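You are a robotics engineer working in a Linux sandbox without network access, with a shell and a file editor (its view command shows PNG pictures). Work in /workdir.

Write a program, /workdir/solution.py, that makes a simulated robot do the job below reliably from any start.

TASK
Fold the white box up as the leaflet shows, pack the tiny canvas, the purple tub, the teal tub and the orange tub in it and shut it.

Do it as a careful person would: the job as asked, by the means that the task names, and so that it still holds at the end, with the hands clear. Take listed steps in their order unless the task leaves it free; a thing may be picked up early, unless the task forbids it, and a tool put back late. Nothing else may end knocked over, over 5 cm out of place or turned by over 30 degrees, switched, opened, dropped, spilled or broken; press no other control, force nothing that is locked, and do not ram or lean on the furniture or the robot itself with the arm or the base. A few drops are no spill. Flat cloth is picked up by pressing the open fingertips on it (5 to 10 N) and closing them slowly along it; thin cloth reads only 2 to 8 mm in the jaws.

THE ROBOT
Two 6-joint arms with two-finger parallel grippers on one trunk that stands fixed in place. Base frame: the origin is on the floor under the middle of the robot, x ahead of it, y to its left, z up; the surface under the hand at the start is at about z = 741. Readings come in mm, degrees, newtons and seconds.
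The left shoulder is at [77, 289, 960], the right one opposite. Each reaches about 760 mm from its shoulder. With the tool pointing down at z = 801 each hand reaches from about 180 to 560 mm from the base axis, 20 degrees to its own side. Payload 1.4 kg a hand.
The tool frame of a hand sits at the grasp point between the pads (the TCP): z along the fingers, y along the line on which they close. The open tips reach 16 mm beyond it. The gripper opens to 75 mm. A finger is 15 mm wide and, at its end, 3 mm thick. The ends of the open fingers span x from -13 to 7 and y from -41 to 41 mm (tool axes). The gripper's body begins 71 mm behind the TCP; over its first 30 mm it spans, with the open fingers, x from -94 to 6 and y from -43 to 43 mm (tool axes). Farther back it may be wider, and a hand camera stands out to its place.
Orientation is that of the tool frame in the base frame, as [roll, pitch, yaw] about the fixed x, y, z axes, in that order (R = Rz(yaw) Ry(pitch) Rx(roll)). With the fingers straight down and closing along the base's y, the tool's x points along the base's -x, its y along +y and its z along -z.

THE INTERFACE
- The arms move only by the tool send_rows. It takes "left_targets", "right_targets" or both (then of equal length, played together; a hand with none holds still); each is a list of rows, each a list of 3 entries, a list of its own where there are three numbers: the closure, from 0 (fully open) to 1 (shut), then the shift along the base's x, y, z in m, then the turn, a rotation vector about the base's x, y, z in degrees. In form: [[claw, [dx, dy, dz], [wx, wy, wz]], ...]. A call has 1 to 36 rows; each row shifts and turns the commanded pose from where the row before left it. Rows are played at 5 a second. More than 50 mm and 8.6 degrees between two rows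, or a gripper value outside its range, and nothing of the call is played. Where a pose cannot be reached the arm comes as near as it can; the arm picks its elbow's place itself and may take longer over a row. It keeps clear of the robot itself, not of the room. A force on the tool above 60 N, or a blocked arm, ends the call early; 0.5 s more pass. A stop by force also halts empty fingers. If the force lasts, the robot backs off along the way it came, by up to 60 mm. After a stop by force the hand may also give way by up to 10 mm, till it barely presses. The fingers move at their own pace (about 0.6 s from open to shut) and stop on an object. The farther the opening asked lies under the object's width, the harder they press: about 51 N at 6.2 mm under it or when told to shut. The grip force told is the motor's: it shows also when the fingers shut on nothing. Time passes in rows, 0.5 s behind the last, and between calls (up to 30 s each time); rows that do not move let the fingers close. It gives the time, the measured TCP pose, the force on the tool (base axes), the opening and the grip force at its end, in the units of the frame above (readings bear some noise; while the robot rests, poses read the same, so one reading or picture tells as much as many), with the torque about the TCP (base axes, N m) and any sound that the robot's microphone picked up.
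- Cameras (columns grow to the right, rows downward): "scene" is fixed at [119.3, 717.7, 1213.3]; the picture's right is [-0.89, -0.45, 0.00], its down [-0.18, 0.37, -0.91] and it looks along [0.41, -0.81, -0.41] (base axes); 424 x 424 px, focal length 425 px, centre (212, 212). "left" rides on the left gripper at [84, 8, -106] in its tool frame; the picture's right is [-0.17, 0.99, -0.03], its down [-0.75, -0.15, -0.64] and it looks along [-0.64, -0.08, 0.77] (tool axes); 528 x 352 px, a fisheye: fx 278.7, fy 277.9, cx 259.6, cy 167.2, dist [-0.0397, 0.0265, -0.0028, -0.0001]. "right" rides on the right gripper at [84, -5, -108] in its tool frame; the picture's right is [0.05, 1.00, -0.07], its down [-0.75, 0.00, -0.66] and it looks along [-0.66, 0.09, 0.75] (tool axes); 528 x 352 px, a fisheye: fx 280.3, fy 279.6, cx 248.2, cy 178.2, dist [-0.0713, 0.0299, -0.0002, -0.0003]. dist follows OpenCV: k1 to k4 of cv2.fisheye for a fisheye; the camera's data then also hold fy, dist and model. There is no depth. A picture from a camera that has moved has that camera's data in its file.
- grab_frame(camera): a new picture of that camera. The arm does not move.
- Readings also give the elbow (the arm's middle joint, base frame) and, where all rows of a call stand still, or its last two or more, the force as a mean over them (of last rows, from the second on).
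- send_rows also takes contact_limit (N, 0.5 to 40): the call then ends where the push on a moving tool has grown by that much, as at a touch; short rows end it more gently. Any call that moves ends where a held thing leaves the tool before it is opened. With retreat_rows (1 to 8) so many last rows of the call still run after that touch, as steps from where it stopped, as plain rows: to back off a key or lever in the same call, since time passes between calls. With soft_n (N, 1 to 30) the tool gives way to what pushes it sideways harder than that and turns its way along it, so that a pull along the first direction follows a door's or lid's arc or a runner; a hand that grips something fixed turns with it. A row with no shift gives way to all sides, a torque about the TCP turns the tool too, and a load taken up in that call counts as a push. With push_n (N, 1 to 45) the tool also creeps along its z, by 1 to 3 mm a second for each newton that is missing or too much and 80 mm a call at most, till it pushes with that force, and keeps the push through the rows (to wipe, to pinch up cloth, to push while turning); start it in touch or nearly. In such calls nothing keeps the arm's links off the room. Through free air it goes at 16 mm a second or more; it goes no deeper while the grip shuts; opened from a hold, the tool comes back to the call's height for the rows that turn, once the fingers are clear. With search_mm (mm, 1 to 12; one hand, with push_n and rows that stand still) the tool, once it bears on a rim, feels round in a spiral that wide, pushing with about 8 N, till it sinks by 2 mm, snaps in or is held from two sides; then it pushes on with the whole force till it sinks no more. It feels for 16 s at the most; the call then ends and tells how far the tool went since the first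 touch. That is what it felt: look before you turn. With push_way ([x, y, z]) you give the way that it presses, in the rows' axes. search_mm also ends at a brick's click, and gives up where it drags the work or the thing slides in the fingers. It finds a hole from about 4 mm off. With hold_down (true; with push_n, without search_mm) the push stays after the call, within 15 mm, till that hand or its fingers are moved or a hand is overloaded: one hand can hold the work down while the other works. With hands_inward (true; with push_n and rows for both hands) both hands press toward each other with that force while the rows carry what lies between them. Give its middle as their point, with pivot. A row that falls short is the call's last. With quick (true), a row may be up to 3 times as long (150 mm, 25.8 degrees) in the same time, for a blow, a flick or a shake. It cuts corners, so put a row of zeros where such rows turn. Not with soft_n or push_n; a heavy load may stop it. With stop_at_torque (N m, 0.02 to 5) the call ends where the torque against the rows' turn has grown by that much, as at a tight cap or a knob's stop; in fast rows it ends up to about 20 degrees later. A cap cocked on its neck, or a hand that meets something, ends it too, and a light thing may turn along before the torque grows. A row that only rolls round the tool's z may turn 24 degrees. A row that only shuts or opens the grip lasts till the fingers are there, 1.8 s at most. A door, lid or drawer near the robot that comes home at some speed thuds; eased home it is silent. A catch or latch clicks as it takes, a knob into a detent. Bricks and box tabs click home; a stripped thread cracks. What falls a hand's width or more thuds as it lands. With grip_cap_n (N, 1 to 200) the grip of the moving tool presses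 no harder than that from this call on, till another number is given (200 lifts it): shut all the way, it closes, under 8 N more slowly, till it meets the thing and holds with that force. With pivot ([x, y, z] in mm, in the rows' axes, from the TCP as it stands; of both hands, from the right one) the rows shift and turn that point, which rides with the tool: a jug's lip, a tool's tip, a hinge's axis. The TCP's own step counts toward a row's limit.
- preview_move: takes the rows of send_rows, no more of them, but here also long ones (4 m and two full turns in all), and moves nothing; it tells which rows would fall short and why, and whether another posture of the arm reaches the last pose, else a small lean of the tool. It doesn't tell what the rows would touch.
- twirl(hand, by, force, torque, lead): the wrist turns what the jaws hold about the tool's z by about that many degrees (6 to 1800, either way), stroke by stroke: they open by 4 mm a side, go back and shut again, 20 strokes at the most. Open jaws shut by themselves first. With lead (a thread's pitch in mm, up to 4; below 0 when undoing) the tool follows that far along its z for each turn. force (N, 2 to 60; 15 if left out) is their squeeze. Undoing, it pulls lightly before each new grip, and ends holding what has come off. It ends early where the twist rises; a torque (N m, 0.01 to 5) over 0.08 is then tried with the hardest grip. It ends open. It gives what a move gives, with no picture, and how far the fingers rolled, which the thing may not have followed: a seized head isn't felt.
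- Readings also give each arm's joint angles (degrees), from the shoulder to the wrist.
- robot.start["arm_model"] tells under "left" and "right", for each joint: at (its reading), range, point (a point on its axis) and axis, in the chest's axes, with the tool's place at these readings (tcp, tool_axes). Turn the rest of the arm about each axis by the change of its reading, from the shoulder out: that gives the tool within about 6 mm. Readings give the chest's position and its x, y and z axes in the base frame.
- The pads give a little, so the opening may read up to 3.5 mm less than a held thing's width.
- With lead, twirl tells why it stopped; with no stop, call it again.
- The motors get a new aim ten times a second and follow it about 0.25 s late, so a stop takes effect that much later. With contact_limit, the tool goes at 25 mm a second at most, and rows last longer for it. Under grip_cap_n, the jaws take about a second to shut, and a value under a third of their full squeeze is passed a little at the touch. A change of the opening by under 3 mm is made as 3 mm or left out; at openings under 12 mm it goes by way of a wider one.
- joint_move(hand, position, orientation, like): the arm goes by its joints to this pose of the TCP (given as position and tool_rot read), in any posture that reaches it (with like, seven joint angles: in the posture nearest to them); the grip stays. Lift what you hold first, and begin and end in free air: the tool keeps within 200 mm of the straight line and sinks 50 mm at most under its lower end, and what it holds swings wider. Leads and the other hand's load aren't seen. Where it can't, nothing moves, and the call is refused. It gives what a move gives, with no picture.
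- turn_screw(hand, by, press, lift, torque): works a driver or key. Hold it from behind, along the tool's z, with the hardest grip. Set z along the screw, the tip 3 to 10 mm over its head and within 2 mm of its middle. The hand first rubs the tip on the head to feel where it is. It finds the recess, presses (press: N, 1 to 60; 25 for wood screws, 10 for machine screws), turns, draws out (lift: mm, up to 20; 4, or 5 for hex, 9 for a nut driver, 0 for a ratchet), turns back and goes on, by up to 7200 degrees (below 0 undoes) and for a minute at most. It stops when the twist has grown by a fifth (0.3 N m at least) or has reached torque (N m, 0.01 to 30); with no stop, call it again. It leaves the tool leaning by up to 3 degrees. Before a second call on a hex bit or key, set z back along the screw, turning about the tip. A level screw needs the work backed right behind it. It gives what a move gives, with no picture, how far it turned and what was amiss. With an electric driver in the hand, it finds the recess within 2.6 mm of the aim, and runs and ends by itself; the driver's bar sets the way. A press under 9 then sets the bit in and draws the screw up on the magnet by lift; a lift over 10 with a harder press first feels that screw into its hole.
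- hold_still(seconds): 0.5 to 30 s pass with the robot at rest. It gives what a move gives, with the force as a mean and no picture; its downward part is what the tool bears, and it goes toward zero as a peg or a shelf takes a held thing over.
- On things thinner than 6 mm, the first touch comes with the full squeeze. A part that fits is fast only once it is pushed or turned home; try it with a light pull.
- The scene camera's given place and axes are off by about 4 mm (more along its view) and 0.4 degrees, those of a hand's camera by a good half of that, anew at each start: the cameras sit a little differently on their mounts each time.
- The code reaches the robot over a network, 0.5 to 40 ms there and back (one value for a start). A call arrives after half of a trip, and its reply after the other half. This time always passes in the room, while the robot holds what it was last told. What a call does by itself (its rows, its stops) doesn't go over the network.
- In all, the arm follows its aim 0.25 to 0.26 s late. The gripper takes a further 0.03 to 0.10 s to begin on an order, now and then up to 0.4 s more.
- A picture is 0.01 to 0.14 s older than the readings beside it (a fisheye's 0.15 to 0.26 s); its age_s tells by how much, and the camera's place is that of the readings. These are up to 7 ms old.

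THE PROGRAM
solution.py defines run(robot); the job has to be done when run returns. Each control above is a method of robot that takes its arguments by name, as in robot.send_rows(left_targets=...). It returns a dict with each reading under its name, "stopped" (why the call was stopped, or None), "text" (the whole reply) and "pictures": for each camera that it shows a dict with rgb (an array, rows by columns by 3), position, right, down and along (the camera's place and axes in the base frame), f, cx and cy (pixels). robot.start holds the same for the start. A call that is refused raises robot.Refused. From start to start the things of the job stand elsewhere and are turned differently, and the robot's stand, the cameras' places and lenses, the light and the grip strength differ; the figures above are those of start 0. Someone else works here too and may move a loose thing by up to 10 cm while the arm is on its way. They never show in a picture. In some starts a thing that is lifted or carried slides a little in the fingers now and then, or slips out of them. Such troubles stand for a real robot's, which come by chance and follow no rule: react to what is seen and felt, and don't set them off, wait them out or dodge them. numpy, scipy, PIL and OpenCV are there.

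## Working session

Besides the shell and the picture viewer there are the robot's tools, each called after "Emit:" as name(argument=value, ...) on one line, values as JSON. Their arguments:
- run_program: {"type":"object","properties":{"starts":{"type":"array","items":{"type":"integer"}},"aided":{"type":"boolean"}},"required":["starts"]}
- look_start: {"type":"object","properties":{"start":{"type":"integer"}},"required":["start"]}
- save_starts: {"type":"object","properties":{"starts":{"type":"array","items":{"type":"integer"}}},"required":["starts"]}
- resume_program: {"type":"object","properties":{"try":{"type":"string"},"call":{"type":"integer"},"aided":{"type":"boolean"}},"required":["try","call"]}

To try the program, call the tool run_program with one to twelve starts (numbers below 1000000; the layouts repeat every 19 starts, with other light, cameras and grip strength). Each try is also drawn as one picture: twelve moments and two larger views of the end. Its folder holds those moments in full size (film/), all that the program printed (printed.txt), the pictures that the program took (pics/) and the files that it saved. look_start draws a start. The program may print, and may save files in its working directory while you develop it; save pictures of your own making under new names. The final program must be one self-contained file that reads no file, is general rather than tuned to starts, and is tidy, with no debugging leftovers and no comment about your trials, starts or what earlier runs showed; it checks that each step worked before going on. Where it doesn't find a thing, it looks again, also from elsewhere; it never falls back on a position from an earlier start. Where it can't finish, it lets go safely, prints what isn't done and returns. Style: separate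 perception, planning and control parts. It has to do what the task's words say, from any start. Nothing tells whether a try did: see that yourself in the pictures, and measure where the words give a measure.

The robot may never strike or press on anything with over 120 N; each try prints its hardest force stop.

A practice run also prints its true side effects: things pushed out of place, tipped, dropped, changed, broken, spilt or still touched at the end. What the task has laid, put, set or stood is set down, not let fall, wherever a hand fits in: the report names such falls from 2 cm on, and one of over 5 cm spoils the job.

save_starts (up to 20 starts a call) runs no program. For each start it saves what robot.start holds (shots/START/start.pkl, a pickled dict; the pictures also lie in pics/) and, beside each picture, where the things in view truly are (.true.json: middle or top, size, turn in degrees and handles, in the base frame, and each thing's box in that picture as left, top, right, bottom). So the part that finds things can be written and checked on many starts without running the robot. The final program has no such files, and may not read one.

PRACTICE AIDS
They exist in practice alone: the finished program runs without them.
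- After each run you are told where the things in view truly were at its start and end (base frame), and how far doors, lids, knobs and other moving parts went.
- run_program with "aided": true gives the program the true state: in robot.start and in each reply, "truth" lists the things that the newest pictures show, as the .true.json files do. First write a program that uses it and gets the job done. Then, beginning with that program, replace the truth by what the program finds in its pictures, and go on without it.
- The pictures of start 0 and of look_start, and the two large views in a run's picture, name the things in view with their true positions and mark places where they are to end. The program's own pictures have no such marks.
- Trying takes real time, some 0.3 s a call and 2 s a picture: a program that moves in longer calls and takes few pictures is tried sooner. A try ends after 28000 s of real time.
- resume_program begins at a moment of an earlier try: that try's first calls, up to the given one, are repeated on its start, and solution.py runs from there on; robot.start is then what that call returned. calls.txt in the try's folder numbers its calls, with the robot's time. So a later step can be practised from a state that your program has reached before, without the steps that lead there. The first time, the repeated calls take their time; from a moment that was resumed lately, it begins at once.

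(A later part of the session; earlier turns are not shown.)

```bash
cd /workdir && cat src/c_box.py src/d_control.py src/e_sight.py
```

```text
# ======================================================================================= box model

CARD = 1.6
FLAT = 8.0  # a panel that stands open by less gives a finger no hold under it
Panel = namedtuple('Panel', 'parent pivot outward outline')


def cut_blank():
    """The panels of the flat blank. Origin: the floor's middle; +y: toward the front wall; +x: the far side."""
    def across(*half):
        return list(half) + [(-x, y) for x, y in reversed(half)]

    table = {
        'floor': (None, (0, 0), (0, 1), across((86, -79.7), (86, 79.7))),
        'front': ('floor', (0, 79.7), (0, 1), across((86, 79.7), (86, 131.7))),
        'top': ('front', (0, 131.7), (0, 1), across((83.4, 131.7), (83.4, 136.3))),
        'inner': ('top', (0, 136.3), (0, 1), across((83.4, 136.3), (81, 186), (66, 186), (64, 188), (31, 188), (29, 186))),
        'back': ('floor', (0, -79.7), (0, -1), across((86, -131.7), (86, -79.7))),
        'lid': ('back', (0, -131.7), (0, -1), across((82.7, -283.8), (82.7, -131.7))),
        'flap': ('lid', (0, -283.8), (0, -1), across((67.2, -329), (78.8, -283.8))),
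    }
    for name, s in (('far', 1), ('near', -1)):
        for part, parent, pivot, outward, outline in (
                ('side', 'floor', (86, 0), (1, 0), [(86, -77), (138, -77), (138, 77), (86, 77)]),
                ('front ear', name + ' side', (112, 77), (0, 1),
                 [(88.3, 77), (136.8, 77), (136.8, 117), (126.3, 136.2), (88.3, 136.2)]),
                ('back ear', name + ' side', (112, -77), (0, -1),
                 [(88.3, -132.6), (127, -132.6), (136.8, -114.3), (136.8, -77), (88.3, -77)]),
                ('wing', 'lid', (82.7, -208), (1, 0),
                 [(82.7, -279.8), (128, -262.3), (128, -185.5), (120, -168.5), (110, -152.7), (95, -139.2), (82.7, -135)])):
            table[f'{name} {part}'] = (parent, (s * pivot[0], pivot[1]), (s * outward[0], outward[1]),
                                       [(s * x, y) for x, y in outline[::s]])
    return {name: Panel(parent, vec(*pivot, CARD / 2), vec(*outward, 0), np.array([(x, y, CARD / 2) for x, y in outline]))
            for name, (parent, pivot, outward, outline) in table.items()}


PANELS = cut_blank()


def sprinkle(outline, spacing=10.0):
    """Points on and inside a panel's outline."""
    rim = [a + (b - a) * t for a, b in zip(outline, np.roll(outline, -1, 0))
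           for t in np.linspace(0, 1, int(norm(b - a) / spacing * 2) + 1, endpoint=False)]
    (x0, y0, z), (x1, y1, _) = outline.min(0), outline.max(0)
    contour = outline[:, :2].astype(np.float32)
    inside = [(x, y, z) for x in np.arange(x0, x1, spacing) for y in np.arange(y0, y1, spacing)
              if cv2.pointPolygonTest(contour, (float(x), float(y)), False) > 0]
    return np.array(rim + inside)


def rim_samples(spacing):
    """Points along all panels' edges: the panel's number, the place, the outward normal, the crease's number or -1."""
    rows = []
    for number, (name, panel) in enumerate(PANELS.items()):
        for a, b in zip(panel.outline, np.roll(panel.outline, -1, 0)):
            length, outward = norm(b - a), np.cross(unit(b - a), Z)
            creases = [k for k, (key, other) in enumerate(PANELS.items()) if k and name in (key, other.parent)
                       and abs((np.array([a, b]) - other.pivot) @ other.outward).max() < 0.5]
            count = int(max(length - 3, 0) / spacing)
            rows += [(number, a + (b - a) * (1.5 + (k + 0.5) / count * (length - 3)) / length, outward, (creases + [-1])[0])
                     for k in range(count)]
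    return [np.array(column) for column in zip(*rows)]


def carries(parent, name):
    """Whether a panel moves when `parent` is folded."""
    return name is not None and (name == parent or carries(parent, PANELS[name].parent))


NAMES = list(PANELS)
SIDES = ('far side', 'near side')
LOCKED = dict.fromkeys(('front', 'top', 'inner', 'far front ear', 'near front ear', *SIDES), 90.0)  # once the tabs are home
WIDTHS = {'far side': 52.0, 'near side': 52.0, 'top': 54.3, 'far wing': 45.3, 'near wing': 45.3, 'flap': 45.2}
PANEL_POINTS = {name: sprinkle(panel.outline) for name, panel in PANELS.items()}
PANEL_HULLS = {name: ConvexHull(panel.outline[:, :2]).equations for name, panel in PANELS.items()}
CARRIES = np.array([[carries(parent, name) for name in NAMES] for parent in NAMES])
RIM_SPACING = 5.0
RIM_PANEL, RIM_PLACE, RIM_OUTWARD, RIM_CREASE = rim_samples(RIM_SPACING)


class Box:
    """Where the box lies and how far each of its creases is folded (0 flat, 90 as in the shut box)."""

    def __init__(self, origin, yaw, angles=None):
        self.origin, self.yaw = vec(*origin), float(yaw)
        self.angles = {**dict.fromkeys(PANELS, 0.0), **(angles or {})}
        self.R = rot_z(self.yaw)
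        self.frames = {'floor': (self.R, self.origin)}

    def folded(self, angles):
        return Box(self.origin, self.yaw, {**self.angles, **angles})

    def moved(self, origin, yaw):
        return Box(origin, yaw, self.angles)

    def is_locked(self):
        return self.angles['front'] > 85 and self.angles['top'] + self.angles['inner'] > 170

    def loose(self):
        """The panels that neither lie on the table nor are held fast."""
        return [name for name in NAMES[1:] if max(self.angles[name], self.angles[PANELS[name].parent]) > FLAT / 2
                and name != 'top' and not (self.is_locked() and name in LOCKED)]

    def at(self, x, y, z):
        return self.origin + self.R @ vec(x, y, z)

    def local(self, p):
        return (p - self.origin) @ self.R

    def tool(self, heading, lean=0.0, toward=None):
        return self.R @ tool(heading, lean, toward)

    def frame(self, name):
        """The rotation and shift that carry a panel from the flat blank's coordinates to where it is."""
        if name not in self.frames:
            panel = PANELS[name]
            R, t = self.frame(panel.parent)
            M = rot(vec(panel.outward[1], -panel.outward[0], 0) * self.angles[name])
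            self.frames[name] = R @ M, t + R @ (panel.pivot - M @ panel.pivot)
        return self.frames[name]

    def on(self, name, flat):
        R, t = self.frame(name)
        return np.asarray(flat, float) @ R.T + t

    def hinge(self, name):
        """A point on a panel's crease, and the axis about which it folds."""
        panel = PANELS[name]
        R, t = self.frame(panel.parent)
        return R @ panel.pivot + t, R @ np.cross(panel.outward, Z)

    def points(self, names=PANELS):
        return np.vstack([self.on(name, PANEL_POINTS[name]) for name in names])

    def hides(self, points, eye):
        """Which points lie behind a panel, seen from `eye`."""
        hidden = np.zeros(len(points), bool)
        for name, hull in PANEL_HULLS.items():
            R, t = self.frame(name)
            flat, flat_eye = (points - t) @ R - Z * CARD / 2, (eye - t) @ R - Z * CARD / 2
            behind = flat[:, 2] * np.sign(flat_eye[2]) < -1.2
            flat = flat[behind]
            crossing = flat + (flat_eye - flat) * flat[:, 2:] / (flat[:, 2:] - flat_eye[2])
            hidden[behind] |= (crossing[:, :2] @ hull[:, :2].T + hull[:, 2]).max(1) < 1.0
        return hidden


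# ========================================================================================= control

def between(start, goal, step, turn=8.0):
    """Poses on the straight way from one pose to another, the first left out."""
    w = turn_of(goal.R @ start.R.T)
    count = int(max(norm(goal.p - start.p) / step, norm(w) / turn)) + 1
    return [Pose(start.p + (goal.p - start.p) * k / count, rot(w * k / count) @ start.R, goal.gap) for k in range(1, count + 1)]


class Hands:
    """Moves the two hands through true poses and keeps the newest readings."""

    def __init__(self, robot):
        self.robot, self.reading = robot, robot.start
        self.arms = {hand: Arm(hand, robot.start['chest position']) for hand in HANDS}
        self.sent = {hand: self.read(hand) for hand in HANDS}
        self.scene_errors, self.clicks, self.unsure = np.zeros(6), 0, set()

    def read(self, hand):
        """The pose as the motors tell it."""
        R = Rotation.from_euler('xyz', self.reading[hand + '_tool_rot'], degrees=True).as_matrix()
        return Pose(vec(*self.reading[hand + '_position']), R, self.reading[hand + '_finger_gap'])

    def pose(self, hand):
        p, R, gap = self.read(hand)
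        return Pose(*self.arms[hand].actual(p, R, self.sent[hand]), gap)

    def aim(self, hand):
        p, R, gap = self.sent[hand]
        return Pose(*self.arms[hand].actual(p, R), gap)

    def force(self, hand):
        return vec(*self.reading.get(hand + '_mean force', self.reading[hand + '_contact_force']))

    def move(self, hand, *poses, **options):
        self.move_both({hand: poses}, **options)

    def move_both(self, ways, step=30.0, turn=8.0, rest=0, **options):
        """Goes straight from pose to pose, by `step` mm and `turn` degrees a row at most, then stands for `rest` rows."""
        self.play({hand: self.motor_poses(hand, poses, step, turn) for hand, poses in ways.items()}, rest, options)

    def play(self, rows, rest, options):
        count = max(len(poses) for poses in rows.values()) + rest
        rows = {hand: poses + poses[-1:] * (count - len(poses)) for hand, poses in rows.items()}
        for first in range(0, count, 36):
            self.send({hand: poses[first:first + 36] for hand, poses in rows.items()}, options)

    def grip(self, hand, gap, rest=1, **options):
        self.send({hand: [self.sent[hand]._replace(gap=gap)] * (1 + rest)}, options)

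    def rise(self, hand, height):
        self.move(hand, self.arms[hand].raised(self.aim(hand), height))
        self.hang_free(hand)

    def hang_free(self, hand):
        """A stop leaves the motors' aim in doubt; in free air it is what they read."""
        if hand in self.unsure:
            self.grip(hand, self.sent[hand].gap)
            self.sent[hand] = self.read(hand)._replace(gap=self.sent[hand].gap)
            self.unsure.remove(hand)

    def approach(self, hand, goal):
        """Goes straight to a pose nearby, with the sag that the arm shows now made up for, and settles there."""
        aim = shifted(goal, Z * np.clip(self.aim(hand).p[2] - self.pose(hand).p[2], 0, 8))
        self.move(hand, aim if self.arms[hand].reaches(aim) else goal, step=12, rest=1)
        self.settle(hand, goal)

    def settle(self, hand, goal, within=1.3, most=12.0):
        """Asks for more than the goal, by `most` mm at the most, till the soft arm has got there."""
        for _ in range(3):
            miss = goal.p - self.pose(hand).p
            if norm(miss) < within:
                break
            aim = self.aim(hand)
            extra = aim.p + miss - goal.p
            aim = shifted(aim, miss - extra * max(0.0, 1 - most / max(norm(extra), 1e-6)))
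            if self.arms[hand].reaches(aim):
                self.move(hand, aim, rest=1)

    def motor_poses(self, hand, poses, step, turn):
        arm, last, asked = self.arms[hand], self.aim(hand), [self.sent[hand]]
        for goal in poses:
            for pose in between(last, goal, step, turn):
                p, R = arm.nominal(pose.p, pose.R)
                if arm.margin(p, R) < 0.3:
                    raise Trouble(f'the {hand} hand cannot reach {np.round(pose.p)}')
                asked += between(asked[-1], Pose(p, R, pose.gap), 49.0, 8.5)
            last = goal
        return asked[1:]

    def send(self, poses, options):
        targets = {}
        for hand, way in poses.items():
            targets[hand + '_targets'] = [
                [float(np.clip(1 - b.gap / OPEN, 0, 1)), ((b.p - a.p) / 1000).tolist(), turn_of(b.R @ a.R.T).tolist()]
                for a, b in zip([self.sent[hand]] + way, way)]
        try:
            self.reading = self.robot.send_rows(**targets, **options)
        except self.robot.Refused as refusal:
            raise Trouble(f'a move was refused: {refusal}')
        self.clicks += self.reading['text'].count('click')
        short = self.reading['stopped'] or ('out of reach' in self.reading['text'] and 'out of reach')
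        ways = {**{hand: [self.sent[hand]] * len(way) for hand in HANDS}, **poses}
        self.sent = {hand: self.read(hand)._replace(gap=way[-1].gap) if short else way[-1] for hand, way in ways.items()}
        self.unsure.update(HANDS if short else ())
        if short and 'left the tool' in short:
            # Card that gives way between the fingers reads like a lost load; whoever carries a thing checks the gap.
            row = re.search(r'row (\d+)', self.reading['text'])
            done = min(int(row.group(1)) if row else 1, len(way) - 1)
            self.play({hand: between(self.sent[hand], way[done], 12.0, 2.5) + way[done + 1:] for hand, way in ways.items()}, 0, options)
        elif short:
            raise Trouble(f'a move ended early: {short}')


# ============================================================================= perception: cameras

def sample(image, uv):
    """The image's values at fractional pixels; 0 outside it."""
    rows = uv.reshape(-1, uv.shape[-2], 2).astype(np.float32)
    return cv2.remap(image, rows, None, cv2.INTER_LINEAR).reshape(uv.shape[:-1] + image.shape[2:])


class View:
    """One picture, with its camera's true place and the parts of the robot that may stand in its way."""

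    def __init__(self, name, picture, hands):
        self.name, self.rgb = name, np.asarray(picture['rgb'])
        self.focal, self.centre = vec(picture['f'], picture.get('fy', picture['f'])), vec(picture['cx'], picture['cy'])
        self.fisheye = picture.get('dist')
        u, _, vt = np.linalg.svd(np.c_[picture['right'], picture['down'], picture['along']])
        self.mount = vec(*picture['position']), u @ vt
        self.arm = hands.arms.get(name)
        if self.arm:
            p, R, self.gap = hands.read(name)
            self.mount = (self.mount[0] - p) @ R, R.T @ self.mount[1]
            self.joints = self.arm.loaded_joints(p, R, hands.sent[name])
        self.locate(hands)
        self.bulk = np.vstack([hands.arms[hand].capsules(hands.pose(hand))[:9 if hand == name else None] for hand in HANDS])
        self.smooth = cv2.GaussianBlur(self.rgb.astype(np.float32), (0, 0), 0.8)
        tones = self.smooth @ np.float32([[0, 0.8], [0.2, 0.2], [0.8, 0]]) + 10
        level = cv2.blur(cv2.dilate(tones, np.ones((7, 7))), (5, 5))
        self.slopes = np.dstack([np.gradient(tones, axis=axis) / level for axis in (1, 0)])

    def locate(self, hands):
        self.p, self.R = self.place(self.arm.errors if self.arm else hands.scene_errors)

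    def place(self, errors):
        """The camera's position and axes, given the errors of what it stands on."""
        shift, turn = errors[-6:-3], rot(errors[-3:])
        p, R = self.arm.bent(*self.joints, errors) if self.arm else (np.zeros(3), np.eye(3))
        return p + R @ (self.mount[0] + shift), R @ turn @ self.mount[1]
< truncated lines 299-325 >
...cle."""
        size = vec(*self.rgb.shape[1::-1])
        inside = ((uv > border) & (uv < size - border)).all(-1)
        return inside if self.fisheye is None else inside & (norm((uv - self.centre) / self.focal) < 1.0)

    def sees(self, points):
        """Which points are in the picture and not behind the robot."""
        seen = self.frames(self.project(points))
        clear = segment_distance(self.p, points[seen, None], self.bulk[:, :3], self.bulk[:, 3:6]) - self.bulk[:, 6]
        seen[seen] = clear.min(1) > 1.0
        return seen


# ================================================================================= perception: box

class Edges:
    """The box's edges that a view should show, and how much the picture looks like an edge across each of them."""

    STEP = 0.5

    def __init__(self, view, box, reach, panel='floor'):
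        frames = [box.frame(name) for name in NAMES]
        index = np.flatnonzero(CARRIES[NAMES.index(panel), RIM_PANEL])
        R, t = (np.array(column)[RIM_PANEL[index]] for column in zip(*frames))
        points = np.einsum('nij,nj->ni', R, RIM_PLACE[index]) + t
        facing = np.sign((R[:, :, 2] * (view.p - points)).sum(1))
        points += R[:, :, 2] * facing[:, None] * CARD / 2
        folded = vec(*box.angles.values())[RIM_CREASE[index]] > 35
        keep = (RIM_CREASE[index] < 0) | (folded & (facing < 0))
        keep[keep] = view.sees(points[keep])
        keep[keep] = ~box.hides(points[keep], view.p)
        self.index, self.points, R = index[keep], points[keep], R[keep]
        self.panel = RIM_PANEL[self.index]
        outward = np.einsum('nij,nj->ni', R, RIM_OUTWARD[self.index])
        self.uv = view.project(self.points)
        per_mm = np.stack([view.project(self.points + axis * 0.1) - self.uv for axis in (X, Y, Z)], -1) * 10
        along = np.einsum('nij,nj->ni', per_mm, np.cross(R[:, :, 2], outward)) * facing[keep, None]
        self.weight = np.minimum(1.0, norm(along) * RIM_SPACING / 4)
        self.across = unit(along)[:, ::-1] * [-1, 1]
        self.pixels_per_mm = np.einsum('ni,nij->nj', self.across, per_mm)
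        self.offsets = np.arange(-reach, reach + 0.1, self.STEP)
        self.evidence = np.zeros((0, len(self.offsets)))
        if keep.any():
            uv = self.uv[:, None] + self.offsets[:, None] * self.across[:, None]
            # A cut edge that faces the camera is a dark band; beyond it, or beyond an averted one, anything may show.
            band = np.maximum(-CARD * facing[keep] * (self.pixels_per_mm * R[:, :, 2]).sum(1), 0)
            darker = -self.change(view, uv, along)[..., 0]
            beyond = self.change(view, uv + (band[:, None] * self.across)[:, None], along)
            beyond = np.maximum(abs(beyond).max(-1), beyond[..., 1] - beyond[..., 0])
            strength = 0.6 * np.maximum(darker, 0) + 0.5 * beyond
            self.evidence = strength / (strength + 0.04)

    def change(self, view, uv, along):
        """The change per pixel of the picture's bluish and reddish tones across the edges, less that along them."""
        slopes = sum(sample(view.slopes, uv + along[:, None] * k) for k in (-3, -1, 1, 3)).reshape(uv.shape + (2,)) / 4
        across, lengthwise = (np.einsum('ni,nkit->nkt', way, slopes) for way in (self.across, unit(along)))
        return np.sign(across) * np.maximum(abs(across) - 0.7 * abs(lengthwise), 0)

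    def score(self):
        return float(self.weight @ (self.evidence.max(1) - 0.42))

    def found(self):
        """For each point, how many pixels off the edge was found, and how far that can be trusted."""
        reach = self.offsets[-1]
        peaks = self.evidence[:, 1:-1] * (self.evidence[:, 1:-1] >= np.maximum(self.evidence[:, :-2], self.evidence[:, 2:]))
        rows, best = np.arange(len(peaks)), (peaks * (1 - 0.3 * abs(self.offsets[1:-1]) / reach)).argmax(1)
        before, at, after = (self.evidence[rows, best + k] for k in range(3))
        offset = self.offsets[best + 1] + self.STEP * np.clip((before - after) / 2 / np.minimum(before - 2 * at + after, -1e-6), -1, 1)
        trust = np.clip((peaks[rows, best] - 0.3) / 0.35, 0, 1) / (1 + (offset / max(0.8, reach / 4)) ** 2)
        return offset, self.weight * trust

    def per_degree(self, pivot, axis):
        return np.radians((np.cross(axis, self.points - pivot) * self.pixels_per_mm).sum(1))


def slide(views, box, span=24, turn=6):
    """Tries the box at all places and headings near the given one. Gives the best and its score."""
    grid = np.array(list(product(np.arange(-span, span + 1, 2.0), np.arange(-span, span + 1, 2.0), np.arange(-turn, turn + 0.1, 0.75))))
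    scores = np.zeros(len(grid))
    for view in views:
        edges = Edges(view, box, 2 * span + 10)
        evidence = ndimage.maximum_filter1d(edges.evidence[::2], 7, axis=1)
        evidence = evidence - evidence.mean(1, keepdims=True)
        moves = np.c_[edges.pixels_per_mm[:, :2], edges.per_degree(box.origin, Z)][::2]
        columns = np.clip(((grid @ moves.T + edges.offsets[-1]) / Edges.STEP + 0.5).astype(int), 0, len(edges.offsets) - 1)
        scores += evidence[np.arange(len(moves)), columns] @ edges.weight[::2]
    x, y, yaw = grid[(scores - 0.03 * norm(grid * [1, 1, 3])).argmax()]
    return box.moved(box.origin + vec(x, y, 0), box.yaw + yaw), scores.max()


def swing(views, box, ranges, step=2.0):
    """Tries panels, each carried by the one before, at all angles in their ranges. Gives the box at the best."""
    def score(other):
        seen = sum(Edges(view, other, 0.75 * step, next(iter(ranges))).score() for view in views)
        return seen - 0.08 * sum(abs(other.angles[name] - box.angles[name]) for name in ranges)

    return max((box.folded(dict(zip(ranges, angles))) for angles in product(*(np.arange(*ends, step) for ends in ranges.values()))), key=score)


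Fit = namedtuple('Fit', 'box views covariance support count')


def fit(views, box, spread, play=(0.7, 0.2), reaches=(6, 4, 3, 2, 2)):
    """Fits the box's place, heading and angles, and each camera's place, to the edges in the views.

    `spread` tells how far x, y, the heading and each panel's angle may be off; `play` the same for a camera.
    """
    views = [copy(view) for view in views]
    prior = np.diag(np.r_[spread, np.tile(np.repeat(play, 3), len(views))] ** -2.0)
    total, own = np.zeros(len(prior)), len(spread)
    for reach in reaches:
        normal, pull, hits, count = prior.copy(), -prior @ total, 0.0, 1e-6
        for k, view in enumerate(views):
            edges = Edges(view, box, reach)
            offset, trust = edges.found()
            slopes = np.zeros((len(offset), len(prior)))
            slopes[:, :3] = np.c_[edges.pixels_per_mm[:, :2], edges.per_degree(box.origin, Z)]
            for j, name in enumerate(NAMES[1:], 1):
                slopes[:, 2 + j] = edges.per_degree(*box.hinge(name)) * CARRIES[j, edges.panel]
            slopes[:, own + 6 * k:][:, :6] = -np.c_[edges.pixels_per_mm, np.transpose([edges.per_degree(view.p, a) for a in (X, Y, Z)])]
            normal += slopes.T * trust @ slopes
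            pull += slopes.T @ (trust * offset)
            hits, count = hits + trust.sum(), count + edges.weight.sum()
        step = np.linalg.solve(normal, pull)
        total += step
        box = Box(box.origin + vec(*step[:2], 0), box.yaw + step[2], {name: box.angles[name] + a for name, a in zip(NAMES[1:], step[3:own])})
        for view, change in zip(views, step[own:].reshape(-1, 6)):
            view.p, view.R = view.p + change[:3], rot(change[3:]) @ view.R
    return Fit(box, views, np.linalg.inv(normal), hits / count, hits)


def spreads(shift, turn, angles):
    return np.r_[shift, shift, turn, [angles.get(name, 0.01) for name in NAMES[1:]]]


def track(views, box, ranges):
    """Finds the box near where it is thought to be, with some panels anywhere in their ranges."""
    spread = spreads(5, 2, {**dict.fromkeys(box.loose(), 1.0), **dict.fromkeys(ranges, 4.0)})
    box = fit(views, slide(views, box)[0], spread, play=(1.5, 0.3)).box.folded({name: box.angles[name] for name in ranges})
    for name in ranges:
        if name == 'back':
            box = swing(views, box, {part: ranges[part] for part in ('back', 'lid')}, 4.0)
        elif name != 'lid':
            box = swing(views, box, {name: ranges[name]})
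    return fit(views, box, spread, play=(1.5, 0.3), reaches=(5, 4, 3, 2, 2))


CELL = 4.0
GROUND = np.stack(np.meshgrid(np.arange(60, 900, CELL), np.arange(-760, 700, CELL), indexing='ij'), -1)


def ground_at(z):
    return np.dstack([GROUND, np.full(GROUND.shape[:2], z)])


def cell_of(points):
    """The column and row in the table's map."""
    return ((points[..., :2] - GROUND[0, 0]) / CELL)[..., ::-1]


def footprint(box):
    mask = np.zeros(GROUND.shape[:2], np.uint8)
    for name, panel in PANELS.items():
        cv2.fillPoly(mask, [np.round(cell_of(box.on(name, panel.outline))).astype(np.int32)], 1)
    return mask > 0


def distance_to(mask):
    return ndimage.distance_transform_edt(~mask) * CELL


def tint(colours):
    """A colour without its brightness: red and blue against green, as logarithms."""
    logs = np.log(colours + 6.0)
    return logs[..., ::2] - logs[..., 1:2]


def from_above(view, z):
    """The picture laid onto the table's map, and which cells it shows."""
    points = ground_at(z)
    return sample(view.smooth, view.project(points)), view.sees(points)


def find_blank(views, z):
    """Looks all over the table for the flat blank: its shape in white, with wood round it."""
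    whiteness = np.zeros(GROUND.shape[:2], np.float32)
    ahead = (abs(GROUND - [440, 0]) < [220, 380]).all(-1)
    for view in views:
        colours, seen = from_above(view, z)
        warmth, lit = tint(colours) @ [1, -1], seen & (colours.max(-1) > 70)
        if (lit & ahead).sum() > 2000:
            white, wood = np.percentile(warmth[lit & ahead], [5, 80])
            whiteness += lit * np.clip((white + wood - 2 * warmth) / max(wood - white, 0.3) * 2, -1, 1)
    best, middle = None, GROUND[105, 180]
    for yaw in range(-180, 180, 2):
        shape = footprint(Box((*middle, z), yaw))[5:206, 80:281]
        pattern = (shape & (distance_to(~shape) < 30)).astype(np.float32) - (~shape & (distance_to(shape) < 26))
        match = cv2.filter2D(whiteness, -1, pattern, borderType=cv2.BORDER_CONSTANT)
        if best is None or match.max() > best[0]:
            best = match.max(), Box((*GROUND[np.unravel_index(match.argmax(), match.shape)], z), yaw)
    return best[1]


# ========================================================================= perception: calibration

SEEN_TIPS = np.array([(6.3, -38.75, 15.5), (6.3, 38.75, 15.5)])


def find_tip(view, tip):
    """The pixel of an open finger's tip, or None where its dark wedge doesn't stand out."""
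    at, behind = view.lens((np.array([tip, tip + [-8, np.sign(tip[1]) * 1.5, -5]]) - view.mount[0]) @ view.mount[1])
    up = unit(behind - at)
    aside = vec(up[1], -up[0])
    columns, rows = np.meshgrid(np.arange(-24, 24.1, 0.25), np.arange(-22, 34, 0.25))
    patch = sample(view.rgb.max(2).astype(np.float32), at + columns[..., None] * aside + rows[..., None] * up)
    patch = cv2.GaussianBlur(patch, (0, 0), 2)
    dark, light = np.percentile(patch[-40:], 15), np.median(patch[:40])
    if light < dark * 1.6 + 15:
        return None
    for _ in range(2):
        labels, _ = ndimage.label(patch < (dark + light) / 2)
        if not labels[-1].any():
            return None
        finger = labels == np.bincount(labels[-1])[1:].argmax() + 1
        width = finger.sum(1)
        end = np.argmax(width >= 8)
        if not 16 <= end < len(width) - 50:
            return None
        middle = max(int(np.flatnonzero(finger[end + 6]).mean()), 10)
        light = np.median(patch[end - 16:end - 8, middle - 10:middle + 10])
        dark = np.median(patch[end + 16:end + 32][finger[end + 16:end + 32]])
    if not (16 < width[end + 10] < 42 and 36 < width[end + 40] < 80):
        return None
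    return at + columns[0][finger[end + 6]].mean() * aside + rows[end, 0] * up


class Calibration:
    """Learns the errors of the arms and cameras from pictures of the flat blank, whose shape is known."""

    def __init__(self, hands):
        self.hands, self.blanks, self.sightings, self.tips = hands, [], [], {hand: [] for hand in HANDS}

    def add(self, view):
        """Finds where a camera stands against the blank as it lies now."""
        blank, _ = slide([view], self.blanks[-1])
        found = fit([view], blank, spreads(0.01, 0.01, dict.fromkeys(blank.loose(), 2.0)), play=(30, 5), reaches=(14, 10, 8, 6, 4, 3, 2, 2))
        if found.support < 0.55 or found.count < 45:
            return False
        doubt = found.covariance[-6:, -6:] * 0.7 + np.diag([0.35] * 3 + [0.08] * 3) ** 2
        self.sightings.append((view, len(self.blanks) - 1, blank.local(found.views[0].p), blank.R.T @ found.views[0].R,
                               np.linalg.inv(np.linalg.cholesky(doubt))))
        tips = [find_tip(view, tip) for tip in SEEN_TIPS] if view.arm and view.gap > OPEN - 0.5 else [None]
        if all(tip is not None for tip in tips):
            self.tips[view.name].append((view, tips))
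        return True

    def solve(self):
        """Sets the errors that explain all sightings best, and gives the blank as it lies now."""
        parts = {'left': slice(0, 22), 'right': slice(22, 44), 'scene': slice(44, 50)}
        places = np.ravel([(*blank.origin, blank.yaw) for blank in self.blanks])
        mean = np.r_[Arm.ERROR_MEAN, Arm.ERROR_MEAN, np.zeros(6), places]
        spread = np.r_[Arm.ERROR_SPREAD, Arm.ERROR_SPREAD, [5] * 3, [0.4] * 3, np.full(len(places), 30)]

        def misses(x):
            out, blanks = [(x - mean) / spread], [Box(place[:3], place[3]) for place in x[50:].reshape(-1, 4)]
            for view, number, p, R, weights in self.sightings:
                true_p, true_R = view.place(x[parts[view.name]])
                out.append(weights @ np.r_[true_p - blanks[number].at(*p), turn_of(true_R @ (blanks[number].R @ R).T)])
            for hand in filter(self.tips.get, HANDS):
                view, errors = self.tips[hand][0][0], x[parts[hand]]
                pixels = view.lens((SEEN_TIPS - view.mount[0] - errors[-6:-3]) @ rot(errors[-3:]) @ view.mount[1])
                out.append((pixels - np.median([tips for _, tips in self.tips[hand]], 0)).ravel() / 0.15)
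            return np.concatenate(out)

        first = np.r_[self.hands.arms['left'].errors, self.hands.arms['right'].errors, self.hands.scene_errors, places]
        x = least_squares(misses, first, loss='soft_l1', f_scale=2, x_scale=spread, ftol=1e-4).x
        self.hands.arms['left'].errors, self.hands.arms['right'].errors, self.hands.scene_errors = (x[part] for part in parts.values())
        self.blanks = [blank.moved(place[:3], place[3]) for blank, place in zip(self.blanks, x[50:].reshape(-1, 4))]
        return self.blanks[-1]
```

```bash
cd /workdir && cat src/g_plan.py; sed -n '/^RAISING/,$p' src/i_folds.py; cat dev/n.py dev/P dev/L dev/sh.py
```

```text
# ======================================================================================== planning

BODY = vec(160, 785, 860)  # the robot's own shelf: how far ahead it reaches, and between which heights
MAST = 110.0  # a hand stays ahead of the robot's mast


def capsule_gap(a, b):
    return (segment_distance(a[:, None, :3], a[:, None, 3:6], b[:, :3], b[:, 3:6]) - a[:, None, 6] - b[:, 6]).min()


def body_gap(capsules):
    points = np.linspace(capsules[:, :3], capsules[:, 3:6], 5)
    height = np.maximum(np.maximum(BODY[1] - points[..., 2], points[..., 2] - BODY[2]), 0)
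    return (np.hypot(np.maximum(points[..., 0] - BODY[0], 0), height) - capsules[:, 6]).min()


def point_gap(capsules, points):
    along, to = capsules[:, 3:6] - capsules[:, :3], points[:, None] - capsules[:, :3]
    part = np.clip((to * along).sum(-1) / ((along * along).sum(-1) + 1e-9), 0, 1)
    return (norm(to - part[..., None] * along) - capsules[:, 6]).min(initial=99.0)


def lowest(capsules):
    return (np.minimum(capsules[:, 2], capsules[:, 5]) - capsules[:, 6]).min()


class Space:
    """The room that one hand has, between the robot itself, the table and what stands on it."""

    def __init__(self, hands, hand, obstacles, level, load=None, alone=False):
        self.arm, self.obstacles, self.level, self.load = hands.arms[hand], obstacles, level, load
        other = hands.arms[OTHER[hand]]
        poses = [rest_pose(other, level)] if alone else [hands.aim(OTHER[hand]), hands.pose(OTHER[hand])]
        self.other = np.vstack([other.own_bulk(pose) for pose in poses])

    def freedom(self, pose):
        """How far a pose is from the joints' limits, the robot's body and its other arm; below 0 it can't be had."""
        asked = Pose(*self.arm.nominal(pose.p, pose.R, 2), pose.gap)
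        capsules = self.arm.capsules(asked)
        return min(capsule_gap(capsules, self.other) - 5, body_gap(capsules) - 3, (self.arm.margin(asked.p, asked.R) - 1) * 10)

    def fit(self, pose):
        """The room for a hand at work, whose fingers may come close to things."""
        capsules = self.arm.capsules(pose)
        return min(self.freedom(pose), point_gap(capsules[:6], self.obstacles) + 2, point_gap(capsules[6:], self.obstacles) - 4)

    def room(self, pose):
        """The room for a hand on its way, with what it holds."""
        capsules = self.arm.capsules(pose)
        load = [np.r_[np.tile(pose.p + pose.R @ self.load[:3], 2), self.load[3]]] if self.load is not None else []
        return min(self.freedom(pose), point_gap(np.vstack([capsules, *load]), self.obstacles) - 12, lowest(capsules) - self.level - 12,
                   capsules[:12, [0, 3]].min() - MAST)

    def joint_way(self, start, goal):
        first, last = self.arm.joints(start.p, start.R), self.arm.joints(goal.p, goal.R)
        count = int(max(norm(goal.p - start.p) / 35, abs(last - first).max() / 7, norm(turn_of(goal.R @ start.R.T)) / 7)) + 1
        return [Pose(*self.arm.chain(q)[:2], goal.gap) for q in np.linspace(first, last, count + 1)[1:]]

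    def way(self, start, goal):
        """Poses that lead up, across and down to the goal, and how much room they leave."""
        chance, arm, best = np.random.default_rng(0), self.arm, (None, -np.inf)
        for attempt in range(100):
            if attempt < 4:
                heights = [max(start.p[2], goal.p[2]) + 25 * attempt] * 2 if attempt else [start.p[2], goal.p[2]]
            else:
                heights = self.level + chance.uniform(85, 130 + 2 * attempt, 2)
            up, over = (arm.raised(pose, z - pose.p[2]) if z > pose.p[2] else pose for pose, z in zip((start, goal), heights))
            stops = []
            if attempt > 7 and attempt % 4:
                aside = chance.normal(size=(2, 3)) * [50, 60, 20] + vec(-15, 110 * arm.side, 15)
                stops = [shifted(pose, shift) for pose, shift in zip([[up], [over], [up, over]][attempt % 4 - 1], aside)]
            elif attempt > 7:
                q = (arm.joints(up.p, up.R) + arm.joints(over.p, over.R)) / 2 + chance.normal([-15, -10, 0, 0, 0, 0], [15, 12, 12, 15, 15, 30])
                stops = [Pose(*arm.chain(np.clip(q, arm.LIMITS[:, 0] + 6, arm.LIMITS[:, 1] - 6))[:2], goal.gap)]
            if any(arm.margin(pose.p, pose.R) < 4 for pose in stops):
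                continue
            way = [up]
            for pose in stops + [over]:
                way += self.joint_way(way[-1], pose)
            room = min(self.freedom(pose) for pose in between(start, up, 25) + between(goal, over, 25))
            for pose in way + [up._replace(gap=goal.gap)]:
                room = min(room, self.room(pose)) if room > best[1] else room
            if room > best[1]:
                best = way + [goal], room
            if room > 0:
                break
        return best


def rest_pose(arm, level):
    return Pose(vec(340, 380 * arm.side, level + 170), tool(-20 * arm.side, 15), OPEN)


def roomiest(rate, options, enough):
    """The first option that rates well enough, or else the best one; with its rating."""
    best = None, -np.inf
    for option in options:
        best = max(best, (option, rate(option)), key=lambda pair: pair[1])
        if best[1] >= enough:
            break
    return best


def watch_poses(target, heading, distance):
    """Poses from which the hand's camera has a point in view, just in front of the fingertips."""
    for turn, lean, more in product((0, 20, -20, 45, -45), (25, 12, 35), (0, 70, -50)):
        R = tool(heading + turn, lean)
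        yield Pose(target - R @ (vec(84, 0, -107) + vec(-0.5, 0, 0.866) * (distance + more)), R, OPEN)
RAISING = [(25, -12, 1.5), (50, -25, 3), (72, -38, 4.5), (92, -52, 6), (70, -30, 2.5), (45, -5, 0), (24, 16, -1.5), (33, 0, 0)]
# Stations of a fingertip that pushes a wall up and the panel beyond it over: their two angles, the tip's
# distance from the crease, the tool's lean, the fingers' gap, and the push along the box's y and z.
ROLLING = [(3, 55, 31, 40, 0, -2, 0.5), (25, 52, 33, 40, 0, -1.5, 0.3), (50, 52, 33, 35, 0, -1.7, 0),
           (72, 52, 33, 25, 30, -1.5, -0.8), (88, 52, 33, 15, 55, -1.3, -1.3), (90, 60, 33, 5, 55, -1.3, -2.5),
           (90, 68, 33, 0, 55, -1, -3), (90, 77, 33, 0, 55, -0.5, -3), (90, 88, 33, 0, 55, -0.3, -3.5),
           (90, 100, 33, 0, 50, 0, -3.5), (90, 112, 33, 0, 45, 0.3, -3.5), (90, 125, 33, 0, 36, 0.5, -4),
           (90, 140, 33, 0, 26, 0.5, -3)]
# A fingertip does not slide toward a crease: the lid is bent first, and then taken anew close to the back wall.
SWINGING = [(45, 8, 122, 48, 0, 0.4, 0.3), (60, 18, 124, 48, 0, 0.5, 0.1), (75, 30, 126, 48, 0, 0.6, -0.1),
            (88, 44, 128, 48, 0, 0.6, -0.5), (65, 30, 128, 48, 0, 0, 0), (40, 15, 125, 48, 0, 0, 0), (30, 5, 90, 48, 0, 0, 0),
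            (38, 10, 55, 48, 40, 0, 0), (60, 26, 53, 45, 56, 1, 0), (80, 40, 50, 45, 56, 1.3, -1), (90, 50, 47, 45, 54, 1.5, -2)]
# From here on the lower fingertip backs the back wall.
TUCKING = [(90, 58, 46, 45, 54, 1.2, -2), (90, 66, 46, 39, 53, 2, -2.5), (90, 73, 46, 33, 52, 2, -2.5),
           (90, 79, 46, 28, 51, 2, -3), (90, 84, 46, 24, 50, 2, -3)]
CLOSING = [(90, 88, 46, 21, 49, 1, -4), (90, 90, 46, 19, 48, 1, -5)]

# ---- dev harness
import pickle, builtins, glob, traceback, time, sys
np.set_printoptions(precision=1,suppress=True,linewidth=220)
_LOG=[]
def log(*a): builtins.print(*a,**(dict(file=_LOG[0],flush=True) if _LOG else {}))
TRUE={'far side':'left side','near side':'right side','far front ear':'left front ear','near front ear':'right front ear','far back ear':'left back ear','near back ear':'right back ear','front':'front wall','top':'wall top','inner':'inner wall','back':'back wall','lid':'lid','flap':'lid flap','far wing':'left lid wing','near wing':'right lid wing'}
def short(n): return ''.join(w[0] for w in n.split()) if ' ' in n else n
class Spy:
    def __init__(s,r):
        s.r=r; s.start={k:v for k,v in r.start.items() if k!='truth'}; s.Refused=r.Refused; s.n=0; s.angles={}; s.box=None; s.items={}; s.fresh=set(); s.tilt=0; s.z=None; s.k=0; s.note(r.start); s.f=open('shots.bin','wb')
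    def note(s,o):
        T={t['name'].replace('white box ',''):t for t in o.get('truth') or []}
        for k,v in TRUE.items():
            if v in T: s.angles[k]=T[v]['now']; s.fresh.add(k)
        for k,t in T.items():
            if 'tub' in k or 'canvas' in k or 'leaflet' in k: s.items[k]=t
        if s.box and 'back wall' not in T:
            if 'lid' in T:
                q=s.box.local(vec(*T['lid']['pivot'])); s.angles['back']=atan2(q[2]-.8,-79.7-q[1]) if 'white box' in T and q[2]>6 else s.angles.get('back',0)
        if 'white box' in T:
            t=T['white box']; s.tilt=t['tilt']; s.fresh.add('floor')
            if s.z is None: s.z=t['centre'][2]-.8
            b=Box((0,0,0),0,s.angles); A=[vec(0,0,0)];B=[t['centre']]
            for k,v in TRUE.items():
                if v in T and 'wing' not in k and 'ear' not in k: A.append(b.hinge(k)[0]);B.append(T[v]['pivot'])
            A,B=np.array(A)[:,:2],np.array(B)[:,:2]; a,c=A-A.mean(0),B-B.mean(0); y0=wrap(t['yaw']+180)
            y=atan2(np.sum(a[:,0]*c[:,1]-a[:,1]*c[:,0]),np.sum(a*c)) if len(A)>2 else y0; y=np.clip(y,y0-.5,y0+.5)
            c=np.clip(B.mean(0)-rot_z(y)[:2,:2]@A.mean(0),B[0]-.5,B[0]+.5); s.box=Box((*c,s.z),y,s.angles)
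        elif s.box: s.box=s.box.folded(s.angles)
        s.T=T
    def send_rows(s,**k):
        s.n+=1; s.fresh=set(); o=s.r.send_rows(**k)
        extra=[l for l in o['text'].split('\n') if not l.startswith(('left_','right_','chest','t:')) and 'joints allow' not in l]
        if extra and 'left the tool' not in str(extra): log(f'  #{s.n}',str(extra)[:170])
        o.pop('truth',None); return o
    def hold_still(s,**k): s.n+=1; return s.r.hold_still(**k)
    def grab_frame(s,camera):
        s.n+=1; o=s.r.grab_frame(camera=camera); s.note(o); o.pop('truth',None); return o
_view_init=View.__init__
def _vi(v,name,pic,H):
    _view_init(v,name,pic,H); s=H.robot; v.k=s.k; s.k+=1
    tag='/'.join(f.name for f in traceback.extract_stack()[:-1] if f.name not in('<module>','run','view','<listcomp>','main','w') and 'solution' in f.filename)
    pickle.dump(dict(cam=name,pic=pic,tag=tag,n=s.n,o={k:x for k,x in H.reading.items() if k not in('pictures','text','truth')},sent={h:tuple(H.sent[h]) for h in HANDS},T=s.T,box=s.box and (s.box.origin,s.box.yaw,dict(s.angles)),items=dict(s.items),
        extra={**{h:H.arms[h].errors for h in HANDS},'scene':H.scene_errors},gauge=getattr(s,'gauge',None)),s.f); s.f.flush()
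View.__init__=_vi
#!/bin/bash
# physical summary
./L "$@" | grep -v "^look\|^calib" | sed -E 's/\([+-][0-9]+\)//g; s/ e-?[0-9]+,-?[0-9]+//g; s/ inner=1[78][0-9]//g; s/ LOST//g; s/ t[0-9]+//; s/ +/ /g' | python3 -c "
import sys,re
last=None
def f(m):
    global last
    p=[int(x) for x in m.groups()[1:]]; show=last is None or max(abs(a-b)*w for a,b,w in zip(p,last,(1,1,2)))>3
    if show: last=p
    return m.group(0) if show else m.group(1)
print(re.sub(r'(s\d+) (\d+),(-?\d+)/(-?\d+)',f,sys.stdin.read()).replace(' | ','|'))"
#!/bin/bash
r=${1:-$(ls ../runs | tail -1 | cut -c1-3)}; for d in $(ls -d ../runs/$(printf %03d $((10#$r)))_start${2:-*} | sort -V); do echo "== ${d##*start}"; tr '\n' '~' < $d/log.txt | sed -E 's/ *~ +/ | /g; s/~/\n/g; s/ +/ /g' | grep -v "left the tool" ; done
__name__='x'; exec(open('/workdir/dev/ev.py').read())
mode=sys.argv[1]; ims=[]
for n in sys.argv[2:]:
    r=rec(n)
    if mode=='e': f=estimate(r); V,b=f.views,f.box
    else: V,b=r['V'],r['t']
    for v in V:
        im=draw(v,b,1) if mode!='r' else (v.rgb[:,:,::-1] if v.name=='scene' else v.rgb[::-1,::-1,::-1]).copy()
        if v.name=='scene':
            c=v.project(b.at(0,-60,30)).astype(int); im=draw(v,b,2) if mode!='r' else cv2.resize(im,None,fx=2,fy=2); x,y=np.clip(c*2-176,0,848-352); im=im[y:y+352,x:x+352].copy()
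        cv2.putText(im,n+' '+v.name,(4,14),0,.5,(0,255,255),1); ims.append(im)
cv2.imwrite('/workdir/v/s.png',np.vstack([np.hstack(ims[i:i+3]) for i in range(0,len(ims),3)]))
```

```bash
cd /workdir/dev && ./L 66 1 | tail -n 5 | cut -c1-900; ./L 67 | cut -c1-600; cat sub.py; cat mkdata.py; cat p.py | head -40; ls /tmp/sv | wc -l; du -sh ../runs; df -h /workdir | tail -1
```

```text
fold_lid_flaps #448 t724 | s134 372,70/-1 e0,1 inner=179(-12) | * flap r 0 0 52 | s137 372,70/-1 e1,0 | s140 372,72/-1 e1,1 flap=11 | s143 369,92/-0 e2,2 front=90(-7) flap=31 | s146 369,90/-0 e0,2 front=90(-6) flap=55 | * nw r -16 0 40 | s149 369,90/-0 e-1,2 front=90(-6) inner=179(-10) | s152 366,89/-0 e1,1 front=90(-8) nw=14 | s155 366,89/-0 e1,1 front=90(-7) inner=179(-8) nw=40 | s158 363,90/-0 e0,0 front=90(-7) inner=179(-8) nw=90 | * fw r 16 0 56 | s161 363,90/-0 e1,1 front=90(-6) inner=179(-9) | s164 362,89/0 e2,2 front=90(-7) inner=179(-9) fw=4 | s167 358,89/1 e1,2 inner=179(-10) fw=22 | s170 348,92/-1 e2,2 front=90(-6) inner=179(-8) fw=80 | s173 349,92/-1 e1,2 front=90(-7) fw=80 | s176 350,92/-1 e1,2 front=90(-7) inner=179(-6) fw=85 
raise_back #556 t892 | s179 350,92/-1 e-1,-1 inner=179(-13) | draw l fs 370,65 lean 0,0,0 room104 | s182 371,68/-0 e-1,-1 fs=90(+3) | s185 371,68/-0 e0,0 inner=179(-13) | s188 367,70/0 e-1,2 inner=176(+10) back=33 lid=-2 
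pack #605 t962 | s191 367,70/0 e0,0 inner=179(-14) | tiny r24 600,-220>393,41 c2 off -1,-2,0 e1,3 | purp r24 480,-361>399,102 c2 off -3,-2,0 e1,3 | teal r0 528,-292>335,102 c0 off 0,0,0 e0,1 | oran r24 612,-329>323,42 c2 off -5,1,0 e1,4
shut #684 t1079 | s202 363,74/-2 e0,0 | s205 362,81/-2 e1,2 inner=179(-8) back=90 lid=44 flap=51(-12) | s208 362,116/-2 e0,0 back=48(-3) lid=40(+7) flap=69(-7) 
ERR #725 k208 Trouble('the lid does not stay shut') shut:1879
== 4
shut #596 t986 | s3 376,65/-4 e-2,0 inner=179(-16) | s6 376,65/-4 e0,2 inner=179(-13) 
#607 k7 approach:462 l -32.9,84.5,41.6 30.1,84.1,41.8 g60.0/60 f0 F1,2,0 back=30 lid=-3 flap=56
#611 k8 reach_under_lid:1882 r 0.7,-234.5,60.6 g0.0/0 f36 F2,0,0 back=31 lid=-2 flap=56
#613 k9 push_along:1802 r -0.1,-189.5,134.1 g0.0/0 f36 F1,0,-1 back=48 lid=4 flap=56
#615 k10 push_along:1802 r -1.1,-133.5,164.9 g0.0/0 f36 F0,0,0 back=67 lid=9 flap=56
#617 k11 push_along:1802 r 0.4,-62.7,170.8 g0.0/0 f36 F-2,0,-1 back=85 lid=16 flap=56
#619 k12 push_along:1802 r -1.2,0.9,145.3 g0.0/0 f36 F0,-2,0 back=90 lid=41 flap=56
#621 k13 push_along:1802 r 0.9,-91.6,172.0 g0.0/0 f36 F2,0,-1 back=73 lid=20 flap=56
#623 k14 push_along:1802 r -0.3,-193.3,135.5 g0.0/0 f35 F0,0,0 back=45 lid=9 flap=56
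#625 k15 push_along:1802 r 0.5,-199.8,75.2 g0.0/0 f36 F1,0,1 back=38 lid=6 flap=56
#627 k16 push_along:1802 r -0.7,-186.9,43.1 -0.7,-158.1,74.9 g39.9/40 f0 F0,0,0 back=44 lid=10 flap=56
#629 k17 push_along:1802 r -0.5,-149.8,57.2 -0.7,-108.4,99.5 g56.1/56 f0 F0,0,-1 back=68 lid=12 flap=56
#631 k18 push_along:1802 r -0.6,-105.4,52.2 -0.7,-63.6,94.0 g56.1/56 f0 F-2,-1,1 back=90 lid=21 flap=56
#633 k19 push_along:1802 r -0.9,-86.5,40.4 -0.8,-46.5,79.3 g52.8/54 f0 F0,0,1 back=90 lid=51 flap=56
#635 k20 shut:1901 l -32.7,123.3,48.9 30.3,123.2,49.3 g60.0/60 f0 F-2,0,0 back=90 lid=51 flap=56
#637 k21 push_along:1802 r -0.8,-83.8,37.3 -0.7,-43.9,76.3 g52.8/54 f0 F-1,-2,2 back=90 lid=56 flap=56 | s24 376,67/-5 e-1,3 back=90 lid=56 flap=56 fbe=90(-9) 
#642 k25 shut:1904 l -34.2,68.9,112.5 28.8,68.8,112.3 g60.0/60 f0 F0,2,0 back=90 lid=57 flap=83
#644 k26 approach:462 l -33.8,62.8,108.4 29.2,62.8,108.3 g60.0/60 f0 F1,2,1 back=90 lid=57 flap=101
#647 k27 push_along:1802 r -1.1,-81.5,36.5 -0.8,-41.1,75.0 g52.8/54 f0 F0,-3,1 back=90 lid=60 flap=100
#647 k27 push_along:1802 l -32.6,63.4,108.9 30.4,63.5,108.9 g60.0/60 f0 F-1,1,1 back=90 lid=60 flap=100
#649 k28 push_along:1802 r -0.6,-81.4,37.7 -0.5,-37.1,72.1 g53.1/53 f0 F-1,-2,0 back=88 lid=70 flap=92
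#649 k28 push_along:1802 l -33.9,71.0,88.0 29.1,71.2,88.0 g60.0/60 f0 F1,1,1 back=88 lid=70 flap=92
#651 k29 push_along:1802 r -0.7,-82.6,38.5 -0.5,-34.8,67.9 g53.1/52 f0 F-2,-2,0 back=87 lid=77 flap=96
#651 k29 push_along:1802 l -33.6,71.9,72.3 29.4,72.0,72.2 g60.0/60 f0 F0,2,1 back=87 lid=77 flap=96
#653 k30 push_along:1802 r -0.6,-81.1,38.7 -0.6,-33.5,62.2 g50.1/51 f2 F-1,-4,2 back=88 lid=82 flap=94
#653 k30 push_along:1802 l -33.9,76.4,60.5 29.1,76.2,60.2 g60.0/60 f0 F-2,1,1 back=88 lid=82 flap=94
#655 k31 push_along:1802 r -0.7,-77.8,39.6 -0.8,-29.0,60.5 g50.1/50 f0 F0,-3,2 back=90 lid=82 flap=96
#655 k31 push_along:1802 l -32.8,80.2,58.8 30.2,80.0,59.1 g60.0/60 f0 F0,0,0 back=90 lid=82 flap=96
#657 k32 shut:1910 l -35.1,111.5,77.6 27.9,111.5,77.7 g60.0/60 f0 F1,0,0 back=90 lid=82 flap=96
#659 k33 push_along:1802 r -0.4,-78.2,36.7 -0.6,-28.4,55.1 g50.1/49 f0 F-2,-1,3 back=90 lid=89 flap=92
#661 k34 push_along:1802 r -0.1,-78.2,37.1 -0.2,-30.4,52.0 g47.1/48 f1 F-1,-1,4 back=90 lid=92 flap=88
#663 k35 shut:1912 r -0.1,-78.3,37.1 -0.2,-30.5,52.0 g47.1/48 f1 F0,-1,4 back=90 lid=92 flap=88
#665 k36 shut:1913 r 1.0,-96.7,31.1 0.8,-21.6,52.5 g75.0/75 f0 F-1,-1,1 back=90 lid=93 flap=88
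#667 k37 lift_off:1424 r -0.2,-96.7,120.3 -0.5,-21.8,141.9 g75.0/75 f0 F-1,0,0 back=90 lid=93 flap=88 | s40 376,67/-5 e-1,9 inner=179(+8) back=90 lid=93(-3) flap=88(-4) 
END #672 t1062 real 123
def sub(f,a,b,n=1):
    import glob
    f=glob.glob('/workdir/src/'+f+'*')[0] if '.' not in f or '_' in f[:2] else '/workdir/dev/'+f
    s=open(f).read(); assert a in s,(f,a); open(f,'w').write(s.replace(a,b,n))
def cut(f,a,b,new):
    import glob
    f=glob.glob('/workdir/src/'+f+'*')[0]; s=open(f).read(); i=s.index(a); j=s.index(b,i) if b else len(s); open(f,'w').write(s[:i]+new+s[j:])
exec(open('/workdir/dev/p.py').read())
import os,zlib,base64
os.makedirs('/tmp/sv',exist_ok=True)
def recs(f):
    with open(f,'rb') as g:
        while 1:
            try: yield pickle.load(g)
            except Exception: return
for d in sys.argv[1:]:
    name=os.path.basename(d).replace('_start','_')[1:]; S=list(recs(d+'/shots.bin'))
    f=sorted(glob.glob(d+'/state_*'),key=os.path.getsize)[-1]; table=pickle.loads(zlib.decompress(base64.b64decode(open(f).read().split()[1])))['table']
    for r in recs(d+'/surveys.bin'):
        r['S']=S[r['k']-3:r['k']]; r['tag']=r['S'][0]['tag']; r['table']={k:table[k] for k in ('card','wood','edges','level')}; pickle.dump(r,open(f"/tmp/sv/{name}_{r['k']:03d}.pkl",'wb'))
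import glob,pickle,time,sys,json
for _f in sorted(glob.glob('/workdir/src/[a-z]_*.py')): exec(compile(open(_f).read(),_f,'exec'))
from sheet import load,tile,rundir
np.set_printoptions(precision=1,suppress=True,linewidth=220)
def hands_for(o,errors=None,sent=None):
    class R: start=o
    H=Hands(R)
    if sent: H.sent={h:Pose(*sent[h]) for h in HANDS}
    for h in errors or ():
        if h=='scene': H.scene_errors=errors[h]
        else: H.arms[h].errors=errors[h]
    return H
def view_of(s,errors=None): return View(s['cam'],s['pic'],hands_for(s['o'],errors or s.get('extra'),s.get('sent')))
def short(n): return ''.join(w[0] for w in n.split()) if ' ' in n else n
def draw(v,box,k=1.5):
    im=cv2.resize(v.rgb[:,:,::-1],None,fx=k,fy=k,interpolation=cv2.INTER_CUBIC); e=Edges(v,box,2); o,t=e.found()
    for uv,w in zip(e.uv,t/e.weight): cv2.circle(im,tuple(((uv+.5)*k*16-8).astype(int)),16,(0,200,0) if w>.4 else (0,0,255),-1,cv2.LINE_AA,4)
    return im if v.name=='scene' else im[::-1,::-1].copy()
def start_of(i):
    d=pickle.load(open(f'/workdir/shots/{i}/start.pkl','rb')); T={}
    for c in ('scene','left','right'):
        for t in json.load(open(f'/workdir/shots/{i}/pics/000_{c}.true.json'))['things']: T[t['name']]=t
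    return d,T
ALL=(0,1,2,4,5,7,9,10,13,15,16,17)
def surveyed(st):
    D=pickle.load(open(f'/tmp/sv{st}.pkl','rb')); b=Box(*D['box']); tb=Box(*D['true'][:2]); V=[view_of(s,D['E']) for s in D['S']]
    return V,b,D['T'],lambda p:b.at(*tb.local(vec(*p)))
412
3.7G	../runs
/dev/vda        252G  5.9G   76G   8% /
```

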